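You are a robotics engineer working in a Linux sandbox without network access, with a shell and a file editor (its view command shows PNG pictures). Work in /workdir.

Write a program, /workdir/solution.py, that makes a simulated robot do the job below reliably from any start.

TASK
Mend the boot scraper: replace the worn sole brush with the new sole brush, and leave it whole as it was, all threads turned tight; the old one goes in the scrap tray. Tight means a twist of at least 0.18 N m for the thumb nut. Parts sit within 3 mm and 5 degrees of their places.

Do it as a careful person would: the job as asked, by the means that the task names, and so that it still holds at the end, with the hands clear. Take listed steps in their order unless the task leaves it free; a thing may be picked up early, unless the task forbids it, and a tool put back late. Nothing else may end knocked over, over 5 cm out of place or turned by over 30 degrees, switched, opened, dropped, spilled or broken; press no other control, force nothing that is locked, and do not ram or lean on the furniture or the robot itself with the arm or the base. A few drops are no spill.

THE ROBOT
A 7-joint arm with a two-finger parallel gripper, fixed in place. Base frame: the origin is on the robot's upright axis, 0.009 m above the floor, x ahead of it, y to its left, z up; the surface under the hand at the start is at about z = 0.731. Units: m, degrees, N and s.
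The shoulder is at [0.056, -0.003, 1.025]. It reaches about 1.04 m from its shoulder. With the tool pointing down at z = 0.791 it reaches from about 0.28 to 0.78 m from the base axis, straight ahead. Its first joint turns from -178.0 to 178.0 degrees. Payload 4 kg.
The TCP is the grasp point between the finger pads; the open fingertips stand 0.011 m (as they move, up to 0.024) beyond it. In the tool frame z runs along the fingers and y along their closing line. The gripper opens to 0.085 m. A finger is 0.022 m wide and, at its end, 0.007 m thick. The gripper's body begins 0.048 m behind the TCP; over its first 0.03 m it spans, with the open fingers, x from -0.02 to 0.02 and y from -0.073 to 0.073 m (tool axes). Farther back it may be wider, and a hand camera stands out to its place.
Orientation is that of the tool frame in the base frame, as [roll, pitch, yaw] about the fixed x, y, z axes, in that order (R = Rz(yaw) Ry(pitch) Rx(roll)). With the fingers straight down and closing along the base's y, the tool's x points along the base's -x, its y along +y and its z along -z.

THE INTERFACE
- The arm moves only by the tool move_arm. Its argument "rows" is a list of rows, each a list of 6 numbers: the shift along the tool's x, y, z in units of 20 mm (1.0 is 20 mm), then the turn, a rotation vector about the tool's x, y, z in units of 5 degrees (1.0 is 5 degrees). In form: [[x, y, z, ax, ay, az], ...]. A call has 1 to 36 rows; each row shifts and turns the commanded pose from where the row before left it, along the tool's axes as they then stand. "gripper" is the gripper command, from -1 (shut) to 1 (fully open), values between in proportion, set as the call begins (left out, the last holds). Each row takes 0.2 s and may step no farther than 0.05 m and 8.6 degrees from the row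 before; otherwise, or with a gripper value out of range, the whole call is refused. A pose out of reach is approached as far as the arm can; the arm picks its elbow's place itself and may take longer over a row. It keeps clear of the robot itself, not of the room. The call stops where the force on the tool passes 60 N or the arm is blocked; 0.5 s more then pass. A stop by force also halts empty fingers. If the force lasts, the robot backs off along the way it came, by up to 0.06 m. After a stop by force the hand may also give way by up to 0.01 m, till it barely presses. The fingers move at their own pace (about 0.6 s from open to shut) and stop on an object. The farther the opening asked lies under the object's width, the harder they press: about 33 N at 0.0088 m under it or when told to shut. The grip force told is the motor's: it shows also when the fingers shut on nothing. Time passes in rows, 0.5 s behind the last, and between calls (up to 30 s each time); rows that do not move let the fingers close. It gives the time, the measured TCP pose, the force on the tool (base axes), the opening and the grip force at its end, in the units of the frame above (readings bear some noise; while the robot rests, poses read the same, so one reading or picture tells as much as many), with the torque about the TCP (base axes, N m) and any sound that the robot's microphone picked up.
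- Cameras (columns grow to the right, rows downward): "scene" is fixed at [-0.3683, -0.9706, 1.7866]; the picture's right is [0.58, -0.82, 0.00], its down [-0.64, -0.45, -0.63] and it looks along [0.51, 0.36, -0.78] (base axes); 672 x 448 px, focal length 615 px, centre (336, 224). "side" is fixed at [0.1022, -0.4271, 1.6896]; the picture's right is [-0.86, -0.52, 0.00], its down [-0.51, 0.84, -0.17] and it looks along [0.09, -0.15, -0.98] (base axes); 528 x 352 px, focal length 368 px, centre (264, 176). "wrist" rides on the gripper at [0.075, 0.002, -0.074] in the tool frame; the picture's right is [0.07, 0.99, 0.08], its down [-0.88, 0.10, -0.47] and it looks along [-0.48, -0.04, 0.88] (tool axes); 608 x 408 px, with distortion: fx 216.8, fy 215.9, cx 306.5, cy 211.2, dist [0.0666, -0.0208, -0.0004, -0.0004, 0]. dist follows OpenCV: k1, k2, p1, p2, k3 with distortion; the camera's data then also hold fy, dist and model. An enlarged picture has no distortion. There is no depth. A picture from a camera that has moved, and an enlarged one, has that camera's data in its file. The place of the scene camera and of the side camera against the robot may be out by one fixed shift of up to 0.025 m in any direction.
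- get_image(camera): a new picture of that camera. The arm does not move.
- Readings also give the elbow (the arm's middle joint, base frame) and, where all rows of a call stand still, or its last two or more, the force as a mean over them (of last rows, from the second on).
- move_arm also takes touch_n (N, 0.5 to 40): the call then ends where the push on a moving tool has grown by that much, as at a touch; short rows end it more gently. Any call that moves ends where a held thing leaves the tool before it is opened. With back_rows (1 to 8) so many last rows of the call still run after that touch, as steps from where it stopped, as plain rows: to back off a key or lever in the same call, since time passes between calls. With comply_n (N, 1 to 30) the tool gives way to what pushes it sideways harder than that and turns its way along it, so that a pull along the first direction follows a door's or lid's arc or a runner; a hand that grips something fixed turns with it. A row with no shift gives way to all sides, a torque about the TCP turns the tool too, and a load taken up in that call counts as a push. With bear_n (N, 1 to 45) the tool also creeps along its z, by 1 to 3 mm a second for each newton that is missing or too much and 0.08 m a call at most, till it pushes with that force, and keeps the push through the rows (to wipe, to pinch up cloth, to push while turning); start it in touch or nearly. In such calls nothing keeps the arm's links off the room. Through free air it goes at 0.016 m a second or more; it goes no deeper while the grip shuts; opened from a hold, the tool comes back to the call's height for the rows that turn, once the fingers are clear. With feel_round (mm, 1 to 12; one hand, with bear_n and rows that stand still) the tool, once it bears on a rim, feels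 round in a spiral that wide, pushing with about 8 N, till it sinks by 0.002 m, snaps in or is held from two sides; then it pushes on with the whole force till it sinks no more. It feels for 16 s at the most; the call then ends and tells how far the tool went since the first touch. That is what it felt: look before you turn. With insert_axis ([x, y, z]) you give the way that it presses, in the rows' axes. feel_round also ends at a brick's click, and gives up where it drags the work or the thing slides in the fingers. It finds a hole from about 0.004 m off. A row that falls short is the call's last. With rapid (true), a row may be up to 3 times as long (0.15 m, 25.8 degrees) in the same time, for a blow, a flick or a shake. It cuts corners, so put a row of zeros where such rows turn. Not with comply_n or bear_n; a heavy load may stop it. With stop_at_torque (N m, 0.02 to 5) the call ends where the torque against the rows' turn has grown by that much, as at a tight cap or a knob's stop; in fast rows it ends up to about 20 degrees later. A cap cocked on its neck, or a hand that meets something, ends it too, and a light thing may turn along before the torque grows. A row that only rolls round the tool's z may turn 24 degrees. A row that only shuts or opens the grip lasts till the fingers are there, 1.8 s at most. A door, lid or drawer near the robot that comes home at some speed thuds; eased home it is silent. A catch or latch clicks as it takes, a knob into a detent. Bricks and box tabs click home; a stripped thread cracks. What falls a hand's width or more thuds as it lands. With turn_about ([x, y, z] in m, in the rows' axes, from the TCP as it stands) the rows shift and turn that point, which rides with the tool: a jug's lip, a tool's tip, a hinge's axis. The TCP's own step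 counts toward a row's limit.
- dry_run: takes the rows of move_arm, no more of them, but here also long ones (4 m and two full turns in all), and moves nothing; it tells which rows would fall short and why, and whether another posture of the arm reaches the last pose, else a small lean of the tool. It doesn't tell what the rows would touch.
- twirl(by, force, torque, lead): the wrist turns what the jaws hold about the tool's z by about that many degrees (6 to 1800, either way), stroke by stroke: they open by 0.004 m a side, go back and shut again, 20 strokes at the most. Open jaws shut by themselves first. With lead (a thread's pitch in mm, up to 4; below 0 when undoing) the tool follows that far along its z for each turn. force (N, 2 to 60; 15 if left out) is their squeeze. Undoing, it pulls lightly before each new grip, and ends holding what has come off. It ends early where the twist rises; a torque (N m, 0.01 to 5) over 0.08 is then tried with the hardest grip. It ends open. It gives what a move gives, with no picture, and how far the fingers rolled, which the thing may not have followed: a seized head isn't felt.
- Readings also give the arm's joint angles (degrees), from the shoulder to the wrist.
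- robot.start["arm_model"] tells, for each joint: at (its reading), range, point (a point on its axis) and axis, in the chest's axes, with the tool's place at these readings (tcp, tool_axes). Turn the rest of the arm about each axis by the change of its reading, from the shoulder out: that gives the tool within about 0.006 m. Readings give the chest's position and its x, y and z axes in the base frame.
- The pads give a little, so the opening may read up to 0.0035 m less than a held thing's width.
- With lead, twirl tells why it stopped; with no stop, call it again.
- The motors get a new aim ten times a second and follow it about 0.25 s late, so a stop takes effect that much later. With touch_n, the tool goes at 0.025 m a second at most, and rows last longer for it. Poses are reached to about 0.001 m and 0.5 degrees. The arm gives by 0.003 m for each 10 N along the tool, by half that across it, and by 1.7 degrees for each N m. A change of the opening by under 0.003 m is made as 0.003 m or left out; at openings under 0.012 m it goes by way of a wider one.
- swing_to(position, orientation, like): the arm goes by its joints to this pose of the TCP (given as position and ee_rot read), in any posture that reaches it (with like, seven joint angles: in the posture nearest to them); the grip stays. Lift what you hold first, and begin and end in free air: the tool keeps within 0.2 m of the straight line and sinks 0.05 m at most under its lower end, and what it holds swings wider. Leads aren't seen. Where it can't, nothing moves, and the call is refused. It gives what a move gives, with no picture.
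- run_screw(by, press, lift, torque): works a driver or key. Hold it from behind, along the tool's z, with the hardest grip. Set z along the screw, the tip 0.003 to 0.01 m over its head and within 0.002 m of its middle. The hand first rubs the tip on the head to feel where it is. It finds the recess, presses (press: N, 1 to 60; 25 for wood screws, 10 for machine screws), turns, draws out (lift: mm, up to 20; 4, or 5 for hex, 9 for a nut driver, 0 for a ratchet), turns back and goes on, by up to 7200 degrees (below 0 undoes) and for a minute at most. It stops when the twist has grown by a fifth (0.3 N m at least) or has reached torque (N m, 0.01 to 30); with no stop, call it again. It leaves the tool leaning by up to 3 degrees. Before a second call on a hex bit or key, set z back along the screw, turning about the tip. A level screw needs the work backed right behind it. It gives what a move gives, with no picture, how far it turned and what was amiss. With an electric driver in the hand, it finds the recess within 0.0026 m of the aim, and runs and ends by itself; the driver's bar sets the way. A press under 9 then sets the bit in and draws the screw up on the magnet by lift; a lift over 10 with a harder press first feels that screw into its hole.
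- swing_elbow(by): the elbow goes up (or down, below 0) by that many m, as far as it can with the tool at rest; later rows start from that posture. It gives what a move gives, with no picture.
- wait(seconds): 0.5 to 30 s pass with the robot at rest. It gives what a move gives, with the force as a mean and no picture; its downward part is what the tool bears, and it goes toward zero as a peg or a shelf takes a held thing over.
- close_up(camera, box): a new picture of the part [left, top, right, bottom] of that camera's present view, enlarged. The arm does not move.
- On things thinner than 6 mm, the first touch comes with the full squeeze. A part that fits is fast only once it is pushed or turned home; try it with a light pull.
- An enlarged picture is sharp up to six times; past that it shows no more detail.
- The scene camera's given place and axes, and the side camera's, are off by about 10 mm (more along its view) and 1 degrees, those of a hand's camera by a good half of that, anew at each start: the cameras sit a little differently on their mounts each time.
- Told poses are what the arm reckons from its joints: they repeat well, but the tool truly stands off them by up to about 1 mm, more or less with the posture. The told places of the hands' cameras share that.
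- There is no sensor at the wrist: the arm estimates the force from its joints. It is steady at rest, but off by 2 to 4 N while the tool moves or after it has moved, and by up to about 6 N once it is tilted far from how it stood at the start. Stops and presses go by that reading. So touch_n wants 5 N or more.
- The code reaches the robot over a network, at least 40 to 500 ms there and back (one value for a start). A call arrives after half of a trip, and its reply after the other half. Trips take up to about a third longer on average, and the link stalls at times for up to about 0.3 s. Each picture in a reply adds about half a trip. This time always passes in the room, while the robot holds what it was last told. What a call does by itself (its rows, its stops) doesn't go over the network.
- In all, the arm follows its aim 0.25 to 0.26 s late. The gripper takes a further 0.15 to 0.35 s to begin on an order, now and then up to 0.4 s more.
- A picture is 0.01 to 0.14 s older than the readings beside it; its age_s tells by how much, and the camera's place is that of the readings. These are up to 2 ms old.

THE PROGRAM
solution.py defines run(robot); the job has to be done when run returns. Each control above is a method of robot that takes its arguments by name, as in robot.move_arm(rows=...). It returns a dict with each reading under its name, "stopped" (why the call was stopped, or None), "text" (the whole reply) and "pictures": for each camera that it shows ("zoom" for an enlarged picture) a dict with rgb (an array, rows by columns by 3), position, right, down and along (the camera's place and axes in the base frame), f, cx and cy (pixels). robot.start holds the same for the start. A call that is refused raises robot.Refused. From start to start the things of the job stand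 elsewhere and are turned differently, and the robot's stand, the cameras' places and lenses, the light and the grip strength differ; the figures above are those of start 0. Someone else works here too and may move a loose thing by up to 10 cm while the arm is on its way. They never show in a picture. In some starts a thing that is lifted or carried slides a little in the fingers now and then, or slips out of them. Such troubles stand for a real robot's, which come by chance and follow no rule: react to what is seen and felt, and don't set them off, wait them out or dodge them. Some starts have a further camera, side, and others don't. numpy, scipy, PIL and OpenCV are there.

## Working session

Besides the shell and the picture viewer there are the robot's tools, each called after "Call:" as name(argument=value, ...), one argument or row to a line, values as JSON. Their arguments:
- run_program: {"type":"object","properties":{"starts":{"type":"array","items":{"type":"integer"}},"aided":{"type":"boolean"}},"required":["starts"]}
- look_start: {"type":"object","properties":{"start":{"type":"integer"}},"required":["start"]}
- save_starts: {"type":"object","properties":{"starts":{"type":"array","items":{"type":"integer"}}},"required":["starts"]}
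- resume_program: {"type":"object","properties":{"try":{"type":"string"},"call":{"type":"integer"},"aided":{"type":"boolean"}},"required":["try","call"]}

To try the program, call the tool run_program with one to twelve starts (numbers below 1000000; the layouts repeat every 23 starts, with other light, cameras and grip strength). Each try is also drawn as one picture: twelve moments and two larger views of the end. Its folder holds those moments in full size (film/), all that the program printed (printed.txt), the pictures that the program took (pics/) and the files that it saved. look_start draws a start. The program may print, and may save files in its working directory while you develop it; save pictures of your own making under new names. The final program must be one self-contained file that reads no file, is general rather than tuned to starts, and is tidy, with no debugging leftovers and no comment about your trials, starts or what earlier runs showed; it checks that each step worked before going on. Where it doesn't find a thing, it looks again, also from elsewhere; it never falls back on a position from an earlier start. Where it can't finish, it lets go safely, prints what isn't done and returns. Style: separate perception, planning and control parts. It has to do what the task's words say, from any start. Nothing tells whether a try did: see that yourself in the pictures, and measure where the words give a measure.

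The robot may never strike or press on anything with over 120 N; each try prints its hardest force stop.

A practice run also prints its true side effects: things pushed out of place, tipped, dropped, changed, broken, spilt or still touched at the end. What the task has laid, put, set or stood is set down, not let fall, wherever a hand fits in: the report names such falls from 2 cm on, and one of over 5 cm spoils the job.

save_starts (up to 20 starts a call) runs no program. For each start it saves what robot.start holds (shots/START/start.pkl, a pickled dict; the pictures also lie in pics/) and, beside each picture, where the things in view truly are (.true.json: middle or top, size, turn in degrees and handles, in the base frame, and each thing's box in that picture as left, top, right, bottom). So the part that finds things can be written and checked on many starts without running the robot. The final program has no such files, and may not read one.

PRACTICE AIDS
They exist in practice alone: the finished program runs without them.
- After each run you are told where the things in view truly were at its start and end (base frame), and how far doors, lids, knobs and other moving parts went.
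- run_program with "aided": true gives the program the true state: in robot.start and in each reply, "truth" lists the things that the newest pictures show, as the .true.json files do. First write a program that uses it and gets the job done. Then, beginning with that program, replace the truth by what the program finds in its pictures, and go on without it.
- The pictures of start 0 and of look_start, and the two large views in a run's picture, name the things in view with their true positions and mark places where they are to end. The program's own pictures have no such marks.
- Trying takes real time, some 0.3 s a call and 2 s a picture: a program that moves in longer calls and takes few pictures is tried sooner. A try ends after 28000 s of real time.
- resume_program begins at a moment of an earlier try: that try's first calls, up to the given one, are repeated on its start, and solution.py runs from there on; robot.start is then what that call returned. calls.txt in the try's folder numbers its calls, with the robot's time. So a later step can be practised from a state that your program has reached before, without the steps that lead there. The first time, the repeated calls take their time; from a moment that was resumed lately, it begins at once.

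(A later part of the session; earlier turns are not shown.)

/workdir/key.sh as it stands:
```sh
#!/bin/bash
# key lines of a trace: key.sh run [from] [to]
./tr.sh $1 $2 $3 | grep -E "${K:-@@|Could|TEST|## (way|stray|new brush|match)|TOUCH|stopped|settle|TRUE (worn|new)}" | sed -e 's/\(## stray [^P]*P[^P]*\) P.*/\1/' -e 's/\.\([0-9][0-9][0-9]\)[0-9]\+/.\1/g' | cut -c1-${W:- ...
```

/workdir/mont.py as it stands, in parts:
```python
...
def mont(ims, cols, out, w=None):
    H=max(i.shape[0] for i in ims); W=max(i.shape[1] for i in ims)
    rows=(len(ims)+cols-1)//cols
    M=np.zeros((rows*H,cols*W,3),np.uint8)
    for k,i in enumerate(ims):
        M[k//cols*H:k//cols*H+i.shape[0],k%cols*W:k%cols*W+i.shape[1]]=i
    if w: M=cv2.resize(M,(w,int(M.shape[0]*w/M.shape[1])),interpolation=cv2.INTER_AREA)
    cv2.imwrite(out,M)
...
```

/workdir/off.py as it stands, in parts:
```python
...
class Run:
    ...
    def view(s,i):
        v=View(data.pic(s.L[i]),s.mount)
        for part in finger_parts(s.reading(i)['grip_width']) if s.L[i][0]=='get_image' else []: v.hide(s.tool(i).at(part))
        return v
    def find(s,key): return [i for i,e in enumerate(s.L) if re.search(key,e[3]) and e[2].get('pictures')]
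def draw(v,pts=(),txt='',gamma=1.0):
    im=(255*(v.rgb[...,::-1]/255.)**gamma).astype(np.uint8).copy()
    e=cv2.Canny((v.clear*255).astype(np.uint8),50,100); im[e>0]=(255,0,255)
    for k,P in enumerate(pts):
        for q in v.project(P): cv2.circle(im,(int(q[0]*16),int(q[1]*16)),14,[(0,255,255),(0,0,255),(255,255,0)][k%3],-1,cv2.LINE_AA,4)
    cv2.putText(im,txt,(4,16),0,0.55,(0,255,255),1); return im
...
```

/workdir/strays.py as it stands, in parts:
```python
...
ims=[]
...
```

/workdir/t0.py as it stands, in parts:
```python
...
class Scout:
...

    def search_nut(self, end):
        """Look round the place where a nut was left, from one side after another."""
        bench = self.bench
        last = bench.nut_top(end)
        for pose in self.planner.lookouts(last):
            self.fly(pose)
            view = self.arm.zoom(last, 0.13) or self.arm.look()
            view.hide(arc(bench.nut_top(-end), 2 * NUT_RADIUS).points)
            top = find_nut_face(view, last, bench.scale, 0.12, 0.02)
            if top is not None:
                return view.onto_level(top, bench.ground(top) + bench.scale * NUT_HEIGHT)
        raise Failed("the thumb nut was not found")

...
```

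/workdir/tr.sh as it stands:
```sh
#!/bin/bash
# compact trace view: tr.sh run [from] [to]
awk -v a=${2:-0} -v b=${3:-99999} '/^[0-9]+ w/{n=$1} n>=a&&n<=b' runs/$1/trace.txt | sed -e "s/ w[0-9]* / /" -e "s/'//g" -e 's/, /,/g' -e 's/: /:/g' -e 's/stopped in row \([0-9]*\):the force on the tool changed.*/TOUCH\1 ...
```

Call:
run_program(
  starts=[1162,1163,1164,1165,1166,1167,1168,1169,1170,1171,1172,1176],
)

```text
start 1162: the program ran to its end; ended at 1284 s after 271 calls; force stops 0; side effects: none; picture: runs/023_start1162/film.png
truly, at the start (base frame, m): boot scraper middle [0.197, -0.65, 0.781], turned -139.0 degrees; new sole brush middle [-0.015, -0.709, 0.753], turned -128.0 degrees; thumb nut middle [0.13, -0.575, 0.767], turned -139.0 degrees; thumb nut middle [0.263, -0.726, 0.769], turned -67.0 degrees; worn sole brush middle [0.197, -0.65, 0.761], turned -139.0 degrees; scrap tray top [0.329, -0.509, 0.736], turned -136.0 degrees; scrap tray middle [0.329, -0.509, 0.745], turned -136.0 degrees
truly, at the end (base frame, m): boot scraper middle [0.197, -0.646, 0.781], turned -139.0 degrees; new sole brush middle [0.197, -0.646, 0.761], turned -139.0 degrees; thumb nut middle [0.131, -0.571, 0.767], turned -92.0 degrees; thumb nut middle [0.263, -0.722, 0.767], turned -1.0 degrees; worn sole brush middle [0.33, -0.509, 0.757], turned -136.0 degrees; scrap tray top [0.329, -0.509, 0.736], turned -136.0 degrees; scrap tray middle [0.329, -0.509, 0.745], turned -136.0 degrees; leaflet middle [0.362, -0.917, 0.855], turned -149.0 degrees; nozzle middle [-0.068, -0.892, 0.766], turned -168.0 degrees; long stud middle [0.506, -0.329, 0.755], turned -121.0 degrees
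Could not seat the new brush on the studs: the thing slipped out of the fingers.
The boot scraper is mended.
wall 1230 s, 272 calls

start 1163: the program ran to its end; ended at 916 s after 193 calls; force stops 0; side effects: none; picture: runs/023_start1163/film.png
truly, at the start (base frame, m): boot scraper middle [0.32, 0.47, 0.793], turned -38.0 degrees; new sole brush middle [0.612, 0.406, 0.767], turned -46.0 degrees; thumb nut middle [0.261, 0.395, 0.78], turned 92.0 degrees; thumb nut middle [0.378, 0.545, 0.78], turned -38.0 degrees; worn sole brush middle [0.32, 0.47, 0.774], turned -38.0 degrees; scrap tray top [0.186, 0.625, 0.75], turned -37.0 degrees
truly, at the end (base frame, m): boot scraper middle [0.319, 0.469, 0.793], turned -38.0 degrees; new sole brush middle [0.32, 0.47, 0.774], turned -38.0 degrees; thumb nut middle [0.261, 0.394, 0.78], turned 5.0 degrees; thumb nut middle [0.377, 0.545, 0.78], turned 45.0 degrees; worn sole brush middle [0.188, 0.627, 0.771], turned -37.0 degrees; scrap tray top [0.186, 0.625, 0.75], turned -37.0 degrees; scrap tray middle [0.186, 0.625, 0.759], turned -37.0 degrees; leaflet middle [0.463, 0.778, 0.876], turned -49.0 degrees; drip cup middle [0.627, 0.25, 0.755], turned -49.0 degrees; nozzle middle [0.67, 0.32, 0.78], turned 13.0 degrees
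The boot scraper is mended.
wall 974 s, 194 calls

start 1164: the program ran to its end; ended at 1126 s after 224 calls; force stops 0; side effects: none; picture: runs/023_start1164/film.png
truly, at the start (base frame, m): boot scraper middle [0.524, -0.42, 0.789], turned -121.0 degrees; new sole brush middle [0.403, -0.606, 0.761], turned -86.0 degrees; thumb nut middle [0.438, -0.367, 0.777], turned 63.0 degrees; thumb nut middle [0.61, -0.472, 0.777], turned -6.0 degrees; worn sole brush middle [0.524, -0.42, 0.769], turned -121.0 degrees; scrap tray top [0.547, -0.22, 0.744], turned -120.0 degrees
truly, at the end (base frame, m): boot scraper middle [0.523, -0.42, 0.789], turned -121.0 degrees; new sole brush middle [0.524, -0.42, 0.769], turned -121.0 degrees; thumb nut middle [0.436, -0.368, 0.775], turned -48.0 degrees; thumb nut middle [0.609, -0.472, 0.775], turned -131.0 degrees; worn sole brush middle [0.547, -0.22, 0.765], turned -120.0 degrees; scrap tray top [0.547, -0.22, 0.744], turned -120.0 degrees; scrap tray middle [0.547, -0.22, 0.754], turned -120.0 degrees; nozzle middle [0.444, -0.704, 0.776], turned -46.0 degrees; leaflet middle [0.843, -0.414, 0.868], turned -114.0 degrees; air tube middle [0.498, -0.78, 0.815], turned -111.0 degrees; long stud middle [0.565, 0.022, 0.763], turned -86.0 degrees
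The boot scraper is mended.
wall 1093 s, 225 calls

start 1165: the program ran to its end; ended at 1107 s after 194 calls; force stops 0; side effects: none; picture: runs/023_start1165/film.png
truly, at the start (base frame, m): boot scraper middle [0.511, 0.309, 0.785], turned -60.0 degrees; new sole brush middle [0.722, 0.202, 0.758], turned 129.0 degrees; thumb nut middle [0.425, 0.259, 0.772], turned -60.0 degrees; thumb nut middle [0.597, 0.36, 0.773], turned -14.0 degrees; worn sole brush middle [0.511, 0.309, 0.766], turned -60.0 degrees; scrap tray top [0.43, 0.518, 0.74], turned -64.0 degrees; scrap tray middle [0.43, 0.518, 0.75], turned -64.0 degrees
truly, at the end (base frame, m): boot scraper middle [0.511, 0.309, 0.785], turned -60.0 degrees; new sole brush middle [0.512, 0.31, 0.766], turned 121.0 degrees; thumb nut middle [0.425, 0.259, 0.772], turned -42.0 degrees; thumb nut middle [0.597, 0.36, 0.772], turned 14.0 degrees; worn sole brush middle [0.429, 0.517, 0.762], turned -64.0 degrees; scrap tray top [0.43, 0.518, 0.74], turned -64.0 degrees; scrap tray middle [0.43, 0.518, 0.75], turned -64.0 degrees; nozzle middle [0.777, 0.089, 0.773], turned -62.0 degrees; long stud middle [0.258, 0.671, 0.759], turned -19.0 degrees
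The boot scraper is mended.
wall 1042 s, 195 calls

start 1166: the program ran to its end; ended at 1110 s after 228 calls; force stops 0; side effects: none; picture: runs/023_start1166/film.png
truly, at the start (base frame, m): boot scraper middle [0.546, -0.427, 0.79], turned -79.0 degrees; new sole brush middle [0.568, -0.631, 0.763], turned 81.0 degrees; thumb nut middle [0.45, -0.446, 0.776], turned -79.0 degrees; thumb nut middle [0.641, -0.409, 0.776], turned 6.0 degrees; worn sole brush middle [0.546, -0.427, 0.771], turned -79.0 degrees; scrap tray top [0.571, -0.201, 0.746], turned -99.0 degrees; scrap tray middle [0.571, -0.201, 0.755], turned -99.0 degrees
truly, at the end (base frame, m): boot scraper middle [0.545, -0.425, 0.79], turned -79.0 degrees; new sole brush middle [0.545, -0.425, 0.771], turned 101.0 degrees; thumb nut middle [0.449, -0.443, 0.776], turned -24.0 degrees; thumb nut middle [0.64, -0.406, 0.776], turned -66.0 degrees; worn sole brush middle [0.573, -0.2, 0.767], turned -100.0 degrees; scrap tray top [0.571, -0.201, 0.746], turned -99.0 degrees; scrap tray middle [0.571, -0.201, 0.755], turned -99.0 degrees; leaflet middle [0.882, -0.419, 0.877], turned -99.0 degrees; nozzle middle [0.565, -0.797, 0.778], turned -46.0 degrees
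Could not screw the far thumb nut tight: the thread did not take the thumb nut.
The boot scraper is mended.
wall 1101 s, 229 calls

start 1167: the program ran to its end; ended at 1065 s after 226 calls; force stops 0; side effects: none; picture: runs/023_start1167/film.png
truly, at the start (base frame, m): boot scraper middle [0.54, -0.364, 0.782], turned -114.0 degrees; new sole brush middle [0.506, -0.565, 0.755], turned -109.0 degrees; thumb nut middle [0.45, -0.325, 0.771], turned -148.0 degrees; thumb nut middle [0.63, -0.404, 0.77], turned 131.0 degrees; worn sole brush middle [0.54, -0.364, 0.763], turned -114.0 degrees; scrap tray top [0.588, -0.156, 0.738], turned -107.0 degrees
truly, at the end (base frame, m): boot scraper middle [0.54, -0.364, 0.782], turned -114.0 degrees; new sole brush middle [0.539, -0.364, 0.763], turned -114.0 degrees; thumb nut middle [0.45, -0.324, 0.769], turned -70.0 degrees; thumb nut middle [0.63, -0.404, 0.769], turned -123.0 degrees; worn sole brush middle [0.587, -0.156, 0.759], turned -107.0 degrees; scrap tray top [0.588, -0.156, 0.738], turned -107.0 degrees; scrap tray middle [0.588, -0.156, 0.748], turned -107.0 degrees; nozzle middle [0.513, -0.666, 0.773], turned -94.0 degrees; leaflet middle [0.856, -0.457, 0.875], turned -102.0 degrees; long stud middle [0.544, 0.069, 0.757], turned -104.0 degrees; air tube middle [0.54, -0.75, 0.809], turned -123.0 degrees
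Could not screw the near thumb nut tight: the thread did not take the thumb nut.
The boot scraper is mended.
wall 1038 s, 227 calls

start 1168: the program ran to its end; ended at 1249 s after 257 calls; force stops 0; side effects: none; picture: runs/023_start1168/film.png
truly, at the start (base frame, m): boot scraper middle [0.537, -0.429, 0.792], turned -95.0 degrees; new sole brush middle [0.417, -0.615, 0.766], turned -88.0 degrees; thumb nut middle [0.442, -0.421, 0.779], turned -95.0 degrees; thumb nut middle [0.631, -0.437, 0.779], turned -95.0 degrees; worn sole brush middle [0.537, -0.429, 0.773], turned -95.0 degrees; scrap tray top [0.492, -0.225, 0.749], turned -96.0 degrees; scrap tray middle [0.492, -0.225, 0.758], turned -96.0 degrees; long stud middle [0.442, 0.005, 0.768], turned -69.0 degrees; short stud middle [0.426, 0.047, 0.766], turned -69.0 degrees; cricket shoe middle [0.584, 0.122, 0.843], turned -94.0 degrees; short stud middle [0.41, 0.089, 0.766], turned -69.0 degrees; stud holder middle [0.41, 0.089, 0.753], turned -69.0 degrees; long stud middle [0.393, 0.131, 0.768], turned -69.0 degrees
truly, at the end (base frame, m): boot scraper middle [0.536, -0.429, 0.792], turned -95.0 degrees; new sole brush middle [0.536, -0.429, 0.773], turned -95.0 degrees; thumb nut middle [0.441, -0.421, 0.779], turned -10.0 degrees; thumb nut middle [0.631, -0.436, 0.779], turned 6.0 degrees; worn sole brush middle [0.491, -0.224, 0.769], turned -96.0 degrees; scrap tray top [0.492, -0.225, 0.749], turned -96.0 degrees; scrap tray middle [0.492, -0.225, 0.758], turned -96.0 degrees; leaflet middle [0.787, -0.494, 0.877], turned -92.0 degrees; nozzle middle [0.483, -0.762, 0.78], turned -59.0 degrees; air tube middle [0.528, -0.827, 0.82], turned -93.0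 degrees
Could not take off the far thumb nut: the thing slipped out of the fingers.
Could not take off the far thumb nut: the thumb nut was not where it had been left.
Could not screw the near thumb nut tight: the thread did not take the thumb nut.
The boot scraper is mended.
wall 1203 s, 258 calls

start 1169: the program ran to its end; ended at 1195 s after 198 calls; force stops 0; side effects: none; picture: runs/023_start1169/film.png
truly, at the start (base frame, m): boot scraper middle [0.275, -0.59, 0.792], turned -125.0 degrees; new sole brush middle [0.198, -0.761, 0.765], turned -136.0 degrees; thumb nut middle [0.196, -0.535, 0.779], turned -125.0 degrees; thumb nut middle [0.354, -0.644, 0.779], turned 17.0 degrees; worn sole brush middle [0.275, -0.59, 0.773], turned -125.0 degrees; scrap tray top [0.418, -0.43, 0.748], turned -113.0 degrees
truly, at the end (base frame, m): boot scraper middle [0.275, -0.589, 0.792], turned -125.0 degrees; new sole brush middle [0.275, -0.589, 0.773], turned -124.0 degrees; thumb nut middle [0.196, -0.534, 0.779], turned -23.0 degrees; thumb nut middle [0.355, -0.644, 0.779], turned -44.0 degrees; worn sole brush middle [0.418, -0.43, 0.769], turned -112.0 degrees; scrap tray top [0.418, -0.43, 0.748], turned -113.0 degrees; scrap tray middle [0.418, -0.43, 0.758], turned -113.0 degrees; leaflet middle [0.55, -0.753, 0.87], turned -117.0 degrees; nozzle middle [0.11, -0.889, 0.783], turned -116.0 degrees
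The boot scraper is mended.
wall 1164 s, 199 calls

start 1170: the program ran to its end; ended at 980 s after 258 calls; force stops 0; side effects: none; picture: runs/023_start1170/film.png
truly, at the start (base frame, m): boot scraper middle [0.447, 0.447, 0.787], turned -91.0 degrees; new sole brush middle [0.633, 0.21, 0.76], turned 85.0 degrees; thumb nut middle [0.351, 0.448, 0.774], turned 134.0 degrees; thumb nut middle [0.543, 0.446, 0.774], turned -91.0 degrees; worn sole brush middle [0.447, 0.447, 0.768], turned -91.0 degrees; scrap tray top [0.46, 0.64, 0.743], turned -89.0 degrees; nozzle middle [0.615, 0.132, 0.777], turned -33.0 degrees; air tube middle [0.608, 0.065, 0.815], turned -67.0 degrees
truly, at the end (base frame, m): boot scraper middle [0.447, 0.447, 0.787], turned -90.0 degrees; new sole brush middle [0.447, 0.448, 0.768], turned 90.0 degrees; thumb nut middle [0.351, 0.448, 0.774], turned -10.0 degrees; thumb nut middle [0.543, 0.446, 0.774], turned -51.0 degrees; worn sole brush middle [0.46, 0.641, 0.764], turned -89.0 degrees; scrap tray top [0.46, 0.64, 0.743], turned -89.0 degrees; scrap tray middle [0.46, 0.64, 0.753], turned -89.0 degrees; nozzle middle [0.615, 0.132, 0.777], turned -33.0 degrees; air tube middle [0.608, 0.065, 0.815], turned -67.0 degrees; leaflet middle [0.8, 0.514, 0.866], turned -87.0 degrees; drip cup middle [0.442, -0.018, 0.749], turned -42.0 degrees
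Could not seat the new brush on the studs: the brush is not where it should be.
Could not seat the new brush on the studs: the thing slipped out of the fingers.
The boot scraper is mended.
wall 978 s, 259 calls

start 1171: the program ran to its end; ended at 1150 s after 283 calls; force stops 0; side effects: none; picture: runs/023_start1171/film.png
truly, at the start (base frame, m): boot scraper middle [0.366, 0.523, 0.788], turned 7.0 degrees; new sole brush middle [0.549, 0.53, 0.76], turned 10.0 degrees; thumb nut middle [0.38, 0.422, 0.775], turned -17.0 degrees; thumb nut middle [0.353, 0.623, 0.774], turned 7.0 degrees; worn sole brush middle [0.366, 0.523, 0.768], turned 7.0 degrees; scrap tray top [0.142, 0.516, 0.742], turned 12.0 degrees; long stud middle [-0.068, 0.387, 0.761], turned -10.0 degrees; short stud middle [-0.112, 0.395, 0.758], turned -10.0 degrees; cricket shoe middle [-0.201, 0.572, 0.836], turned 3.0 degrees; short stud middle [-0.157, 0.403, 0.758], turned -10.0 degrees; stud holder middle [-0.157, 0.403, 0.746], turned -10.0 degrees; long stud middle [-0.201, 0.411, 0.761], turned -10.0 degrees; scrap tray middle [0.142, 0.516, 0.752], turned 12.0 degrees
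truly, at the end (base frame, m): boot scraper middle [0.366, 0.523, 0.788], turned 7.0 degrees; new sole brush middle [0.367, 0.522, 0.768], turned 7.0 degrees; thumb nut middle [0.379, 0.422, 0.774], turned -37.0 degrees; thumb nut middle [0.353, 0.623, 0.774], turned -1.0 degrees; worn sole brush middle [0.143, 0.517, 0.764], turned 12.0 degrees; scrap tray top [0.142, 0.516, 0.742], turned 12.0 degrees; scrap tray middle [0.142, 0.516, 0.752], turned 12.0 degrees; leaflet middle [0.386, 0.849, 0.875], turned -2.0 degrees; long stud middle [-0.068, 0.387, 0.761], turned -10.0 degrees; nozzle middle [0.663, 0.64, 0.775], turned -40.0 degrees; drip cup middle [0.714, 0.553, 0.746], turned 21.0 degrees
Could not seat the new brush on the studs: something is in the fingers' way.
Could not seat the new brush on the studs: the thing slipped out of the fingers.
Could not seat the new brush on the studs: the thing slipped out of the fingers.
The boot scraper is mended.
wall 1017 s, 284 calls

start 1172: the program ran to its end; ended at 1358 s after 293 calls; force stops 0; side effects: none; picture: runs/023_start1172/film.png
truly, at the start (base frame, m): boot scraper middle [0.519, -0.342, 0.781], turned -94.0 degrees; new sole brush middle [0.486, -0.549, 0.753], turned 95.0 degrees; thumb nut middle [0.417, -0.334, 0.768], turned -151.0 degrees; thumb nut middle [0.62, -0.349, 0.769], turned -9.0 degrees; worn sole brush middle [0.519, -0.342, 0.761], turned -94.0 degrees; scrap tray top [0.525, -0.134, 0.735], turned -104.0 degrees; cricket shoe middle [0.632, 0.22, 0.829], turned -93.0 degrees; long stud middle [0.461, 0.191, 0.754], turned -75.0 degrees; short stud middle [0.45, 0.234, 0.752], turned -75.0 degrees; short stud middle [0.438, 0.278, 0.752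], turned -75.0 degrees; stud holder middle [0.438, 0.278, 0.739], turned -75.0 degrees; long stud middle [0.427, 0.321, 0.754], turned -75.0 degrees; scrap tray middle [0.525, -0.134, 0.745], turned -104.0 degrees
truly, at the end (base frame, m): boot scraper middle [0.518, -0.342, 0.781], turned -94.0 degrees; new sole brush middle [0.518, -0.342, 0.761], turned 86.0 degrees; thumb nut middle [0.417, -0.334, 0.767], turned -153.0 degrees; thumb nut middle [0.619, -0.35, 0.767], turned -18.0 degrees; worn sole brush middle [0.527, -0.135, 0.757], turned -104.0 degrees; scrap tray top [0.525, -0.134, 0.735], turned -104.0 degrees; scrap tray middle [0.525, -0.134, 0.745], turned -104.0 degrees; nozzle middle [0.572, -0.621, 0.767], turned -129.0 degrees; leaflet middle [0.852, -0.238, 0.86], turned -92.0 degrees; drip cup middle [0.466, -0.671, 0.74], turned -97.0 degrees
Could not seat the new brush on the studs: the thing slipped out of the fingers.
Could not seat the new brush on the studs: the thing slipped out of the fingers.
Could not screw the far thumb nut tight: the thread did not take the thumb nut.
The boot scraper is mended.
wall 1237 s, 294 calls

start 1176: the program ran to its end; ended at 711 s after 209 calls; force stops 0; side effects: none; picture: runs/023_start1176/film.png
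truly, at the start (base frame, m): boot scraper middle [0.289, -0.597, 0.794], turned -120.0 degrees; new sole brush middle [0.145, -0.723, 0.767], turned -138.0 degrees; thumb nut middle [0.205, -0.549, 0.781], turned 43.0 degrees; thumb nut middle [0.372, -0.646, 0.781], turned -19.0 degrees; worn sole brush middle [0.289, -0.597, 0.775], turned -120.0 degrees; scrap tray top [0.422, -0.429, 0.75], turned -112.0 degrees
truly, at the end (base frame, m): boot scraper middle [0.289, -0.597, 0.794], turned -120.0 degrees; new sole brush middle [0.288, -0.598, 0.775], turned -120.0 degrees; thumb nut middle [0.243, -0.488, 0.764], turned 81.0 degrees; thumb nut middle [0.444, -0.67, 0.756], turned 135.0 degrees; worn sole brush middle [0.423, -0.43, 0.771], turned -113.0 degrees; scrap tray top [0.422, -0.429, 0.75], turned -112.0 degrees; scrap tray middle [0.422, -0.429, 0.76], turned -112.0 degrees; leaflet middle [0.541, -0.831, 0.88], turned -116.0 degrees; nozzle middle [0.232, -0.893, 0.781], turned -137.0 degrees
Could not screw the far thumb nut tight: the thumb nut was not where it had been left.
Could not screw the far thumb nut tight: a pose is out of reach.
Could not screw the far thumb nut tight: a pose is out of reach.
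Could not screw the far thumb nut tight: a pose is out of reach.
Could not screw the far thumb nut tight: a pose is out of reach.
Could not screw the far thumb nut tight: a pose is out of reach.
Could not screw the far thumb nut tight: a pose is out of reach.
Could not screw the far thumb nut tight: a pose is out of reach.
Not done: screw the far thumb nut tight; screw the near thumb nut tight; leave the scraper where it stood.
wall 682 s, 210 calls
```

```bash
cd /workdir && for s in 1162 1168 1170 1171 1172; do echo == $s; ./tr.sh 023_start$s | grep -v "look$\|zoom$" | grep -B2 "slipped\|fingers' way\|fingers way" | grep -v "^Could\|^--" | sed -e 's/\.\([0-9][0-9][0-9]\)[0-9]\+/.\1/g' | cut -c1-200; done; python3 strays.py 023_start1162 023_start1170 023_start1171 023_start1172; K="## (nut top|search nut)" ./key.sh 023_start1176 | tail -4; python3 - <<'E'
from off import *
r=Run('023_start1168'); ims=[]
for k in r.find('measure_scraper/zoom')[:3]+r.find('park_nut/.*zoom')[:1]+r.find('search_nut')[:1]: ims.append(draw(r.view(k),gamma=.5))
r=Run('023_start1176'); ims.append(draw(r.view(r.find('search_nut')[0]),gamma=.6))
mont.mont([cv2.resize(i,(456,306)) for i in ims],3,'v/a.png')
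E
```

```text
== 1162
## bore [-0.094,-0.646,0.749] [-0.093,-0.647,0.749]
131 lower_onto_studs/carry/move_brush/send {rows:25,touch_n:12} t648.3 [-0.070,-0.666,0.843] [179.9,-25.1,-37.7] F[0.2,1.3,-0.6] w0.040 g0.0 stopped in row 18:the held thing left the tool; the command
== 1168
71 park_nut/send {rows:24} t574.6 [0.631,-0.437,0.814] [-179.9,0.0,-37.3] F[-0.6,2.1,0.8] w0.026 g41.3 
72 park_nut/send {rows:7} t576.6 [0.634,-0.367,0.815] [-179.9,0.0,-37.3] F[0.1,1.5,1.2] w0.026 g0.1 
== 1170
## held brush P[0.575,0.286,0.845] r[0.1,-0.15,173.96] P[0.000,0.000,-0.000] r[0.12,-0.04,0.1]
135 lower_onto_studs/carry/move_brush/send {rows:27} t498.6 [0.594,0.313,0.871] [179.6,-9.4,137.2] F[0.3,-1.0,0.0] w0.023 g2.9 stopped in row 6:the held thing left the tool; the commanded pose is 
== 1171
110 grip_brush/fly/travel/send {rows:6} t507.1 [0.565,0.434,0.819] [179.9,-24.7,99.7] F[-1.4,-0.1,1.5] w0.068 g0.1 
111 grip_brush/creep/send {rows:14,touch_n:8} t509.6 [0.564,0.443,0.801] [-179.9,-24.7,99.7] F[-1.5,-0.4,3.0] w0.068 g0.8 TOUCH8
## held brush P[0.367,0.522,0.850] r[-0.14,-0.03,97.22] P[0.0,0.000,-0.000] r[0.08,-0.01,0.08]
138 lower_onto_studs/move_brush/send {rows:15,touch_n:10} t558.0 [0.377,0.452,0.814] [180.0,-25.1,97.6] F[-0.4,1.3,-0.8] w0.024 g2.5 stopped in row 15:the held thing left the tool; the commanded pose 
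158 ready_new_brush/lay_brush/grip_brush/grip/settle {rows:1} t603.7 [0.375,0.452,0.773] [-179.9,-24.9,97.7] F[0.05,0.54,-0.24] w0.051 g44.3 
159 ready_new_brush/lay_brush/set_down/carry/move_brush/send {rows:24,touch_n:12} t607.0 [0.375,0.452,0.829] [-179.9,-25.0,97.6] F[-1.0,-0.1,1.0] w0.02 g3.1 stopped in row 13:the held thing left the t
== 1172
## held brush P[0.487,-0.547,0.843] r[-0.06,0.17,4.6] P[-0.000,-0.000,-0.000] r[-0.06,0.04,0.02]
119 lower_onto_studs/carry/move_brush/send {rows:14} t615.9 [0.429,-0.462,0.870] [180.0,-25.2,0.9] F[0.6,0.2,0.9] w0.0 g21.1 stopped in row 6:the held thing left the tool; the commanded pose is 
139 ready_new_brush/lay_brush/grip_brush/grip/settle {rows:1} t659.0 [0.425,-0.496,0.757] [179.9,-25.0,4.1] F[-1.24,0.17,1.71] w0.051 g34.8 
140 ready_new_brush/lay_brush/set_down/carry/move_brush/send {rows:25,touch_n:12} t661.8 [0.426,-0.496,0.807] [179.8,-25.0,4.2] F[-0.5,0.0,0.2] w0.019 g2.9 stopped in row 11:the held thing left the to
1162 145 new  P[-0.107,-0.208,-0.001] r[1.1,0.8,-165.4] err None tilt 1 [] m 0.97 cost 0.0125 g P[-0.070,0,0.027] r[180,-25,0] -> @@
1170 149 new  P[0.094,-0.076,0.007] r[-2.1,-0.1,-50.3] err None tilt 2 [] m 0.95 cost 0.0344 g P[-0.091,0,0.026] r[180,-15,0] -> @@
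1171 152 new  P[0.000,-0.000,0.009] r[-0,0.2,-0] err None tilt 0 [] m 0.96 cost 0.0122 g P[-0.070,0,0.027] r[180,-25,0] -> the thing slipped out of 
1171 173 new  P[-0.000,0.000,0.008] r[0.8,0.3,-0.3] err None tilt 1 [] m 0.96 cost 0.0122 g P[-0.070,0,0.027] r[180,-25,0] -> @@
1172 133 new  P[-0.01,-0.151,-0.001] r[-3.2,-1.4,8.7] err None tilt 3 [] m 0.96 cost 0.0119 g P[-0.070,0,0.027] r[180,-25,0] -> the thing slipped out of 
1172 154 new  P[-0.012,-0.153,-0.001] r[-2.5,-0,8.1] err None tilt 2 [] m 0.97 cost 0.012 g P[-0.070,0,0.027] r[180,-25,0] -> @@
## nut top [0.405,-0.584,0.772] [0.405,-0.583,0.772]
## nut top [0.367,-0.653,0.822] [0.367,-0.654,0.824]
## nut top [0.371,-0.647,0.789] None
## search nut [0.371,-0.647,0.789] [0.436,-0.669,0.803]
```

View /workdir/v/a.png

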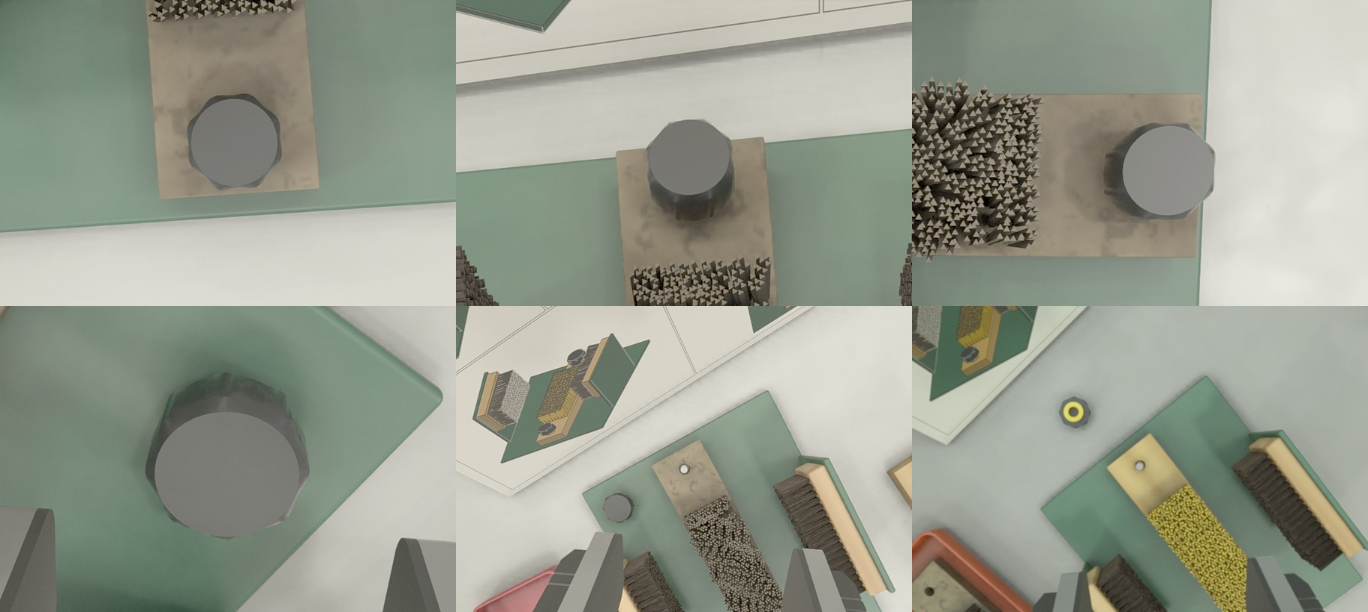

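```bash
cd /workdir && ls && wc -l src/* && cat build.sh && cat tr.sh key.sh
```

```text
build.sh
cases.pkl
data.py
devlib.py
e1.py
e2.py
e3.py
e4.py
e5.py
ed.py
key.sh
mc.pkl
mc.py
mkstate.py
mont.py
off.py
old
others.pkl
p1.py
pics
refit.py
runs
shots
solution.py
src
start0
strays.py
summ.py
t0.py
t1.py
t10.py
t11.py
t2.py
t3.py
t4.py
t5.py
t6.py
t7.py
t8.py
t9.py
tr.sh
v
x1.py
x_common.py
x_drop.py
  286 src/a_head.py
  532 src/b_see.py
  219 src/c_plan.py
  185 src/d_arm.py
  516 src/e_job.py
   70 src/z_dev.py
 1808 total
#!/bin/bash
cd /workdir
cat src/a_head.py src/b_see.py src/c_plan.py src/d_arm.py src/e_job.py | grep -v '^ *dbg(' > t0.py
if [ "$1" = final ]; then cp t0.py solution.py; else cat src/a_head.py src/b_see.py src/c_plan.py src/d_arm.py src/e_job.py $1 src/z_dev.py > solution.py; fi
python3 -m pyflakes t0.py 2>/dev/null; python3 -c "import ast;ast.parse(open('solution.py').read())"
#!/bin/bash
# compact trace view: tr.sh run [from] [to]
awk -v a=${2:-0} -v b=${3:-99999} '/^[0-9]+ w/{n=$1} n>=a&&n<=b' runs/$1/trace.txt | sed -e "s/ w[0-9]* / /" -e "s/'//g" -e 's/, /,/g' -e 's/: /:/g' -e 's/stopped in row \([0-9]*\):the force on the tool changed.*/TOUCH\1/' -e 's/EXTRA \[\(scene\|side\|wrist\|zoom\|picture\).*//' -e 's/^\([0-9]*\) [a-z_]*\//\1 /' -e 's/ move_arm//' -e 's/ \(get_image\|close_up\).*//' | { if [ -z "$J" ]; then sed -e 's/ j\[[^]]*\]//' -e 's/ M\[[^]]*\]//'; else cat; fi; } | cut -c1-${W:-210}
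#!/bin/bash
# key lines of a trace: key.sh run [from] [to]
./tr.sh $1 $2 $3 | grep -E "${K:-@@|Could|TEST|## (way|stray|new brush|match)|TOUCH|stopped|settle|TRUE (worn|new)}" | sed -e 's/\(## stray [^P]*P[^P]*\) P.*/\1/' -e 's/\.\([0-9][0-9][0-9]\)[0-9]\+/.\1/g' | cut -c1-${W:-200}
```

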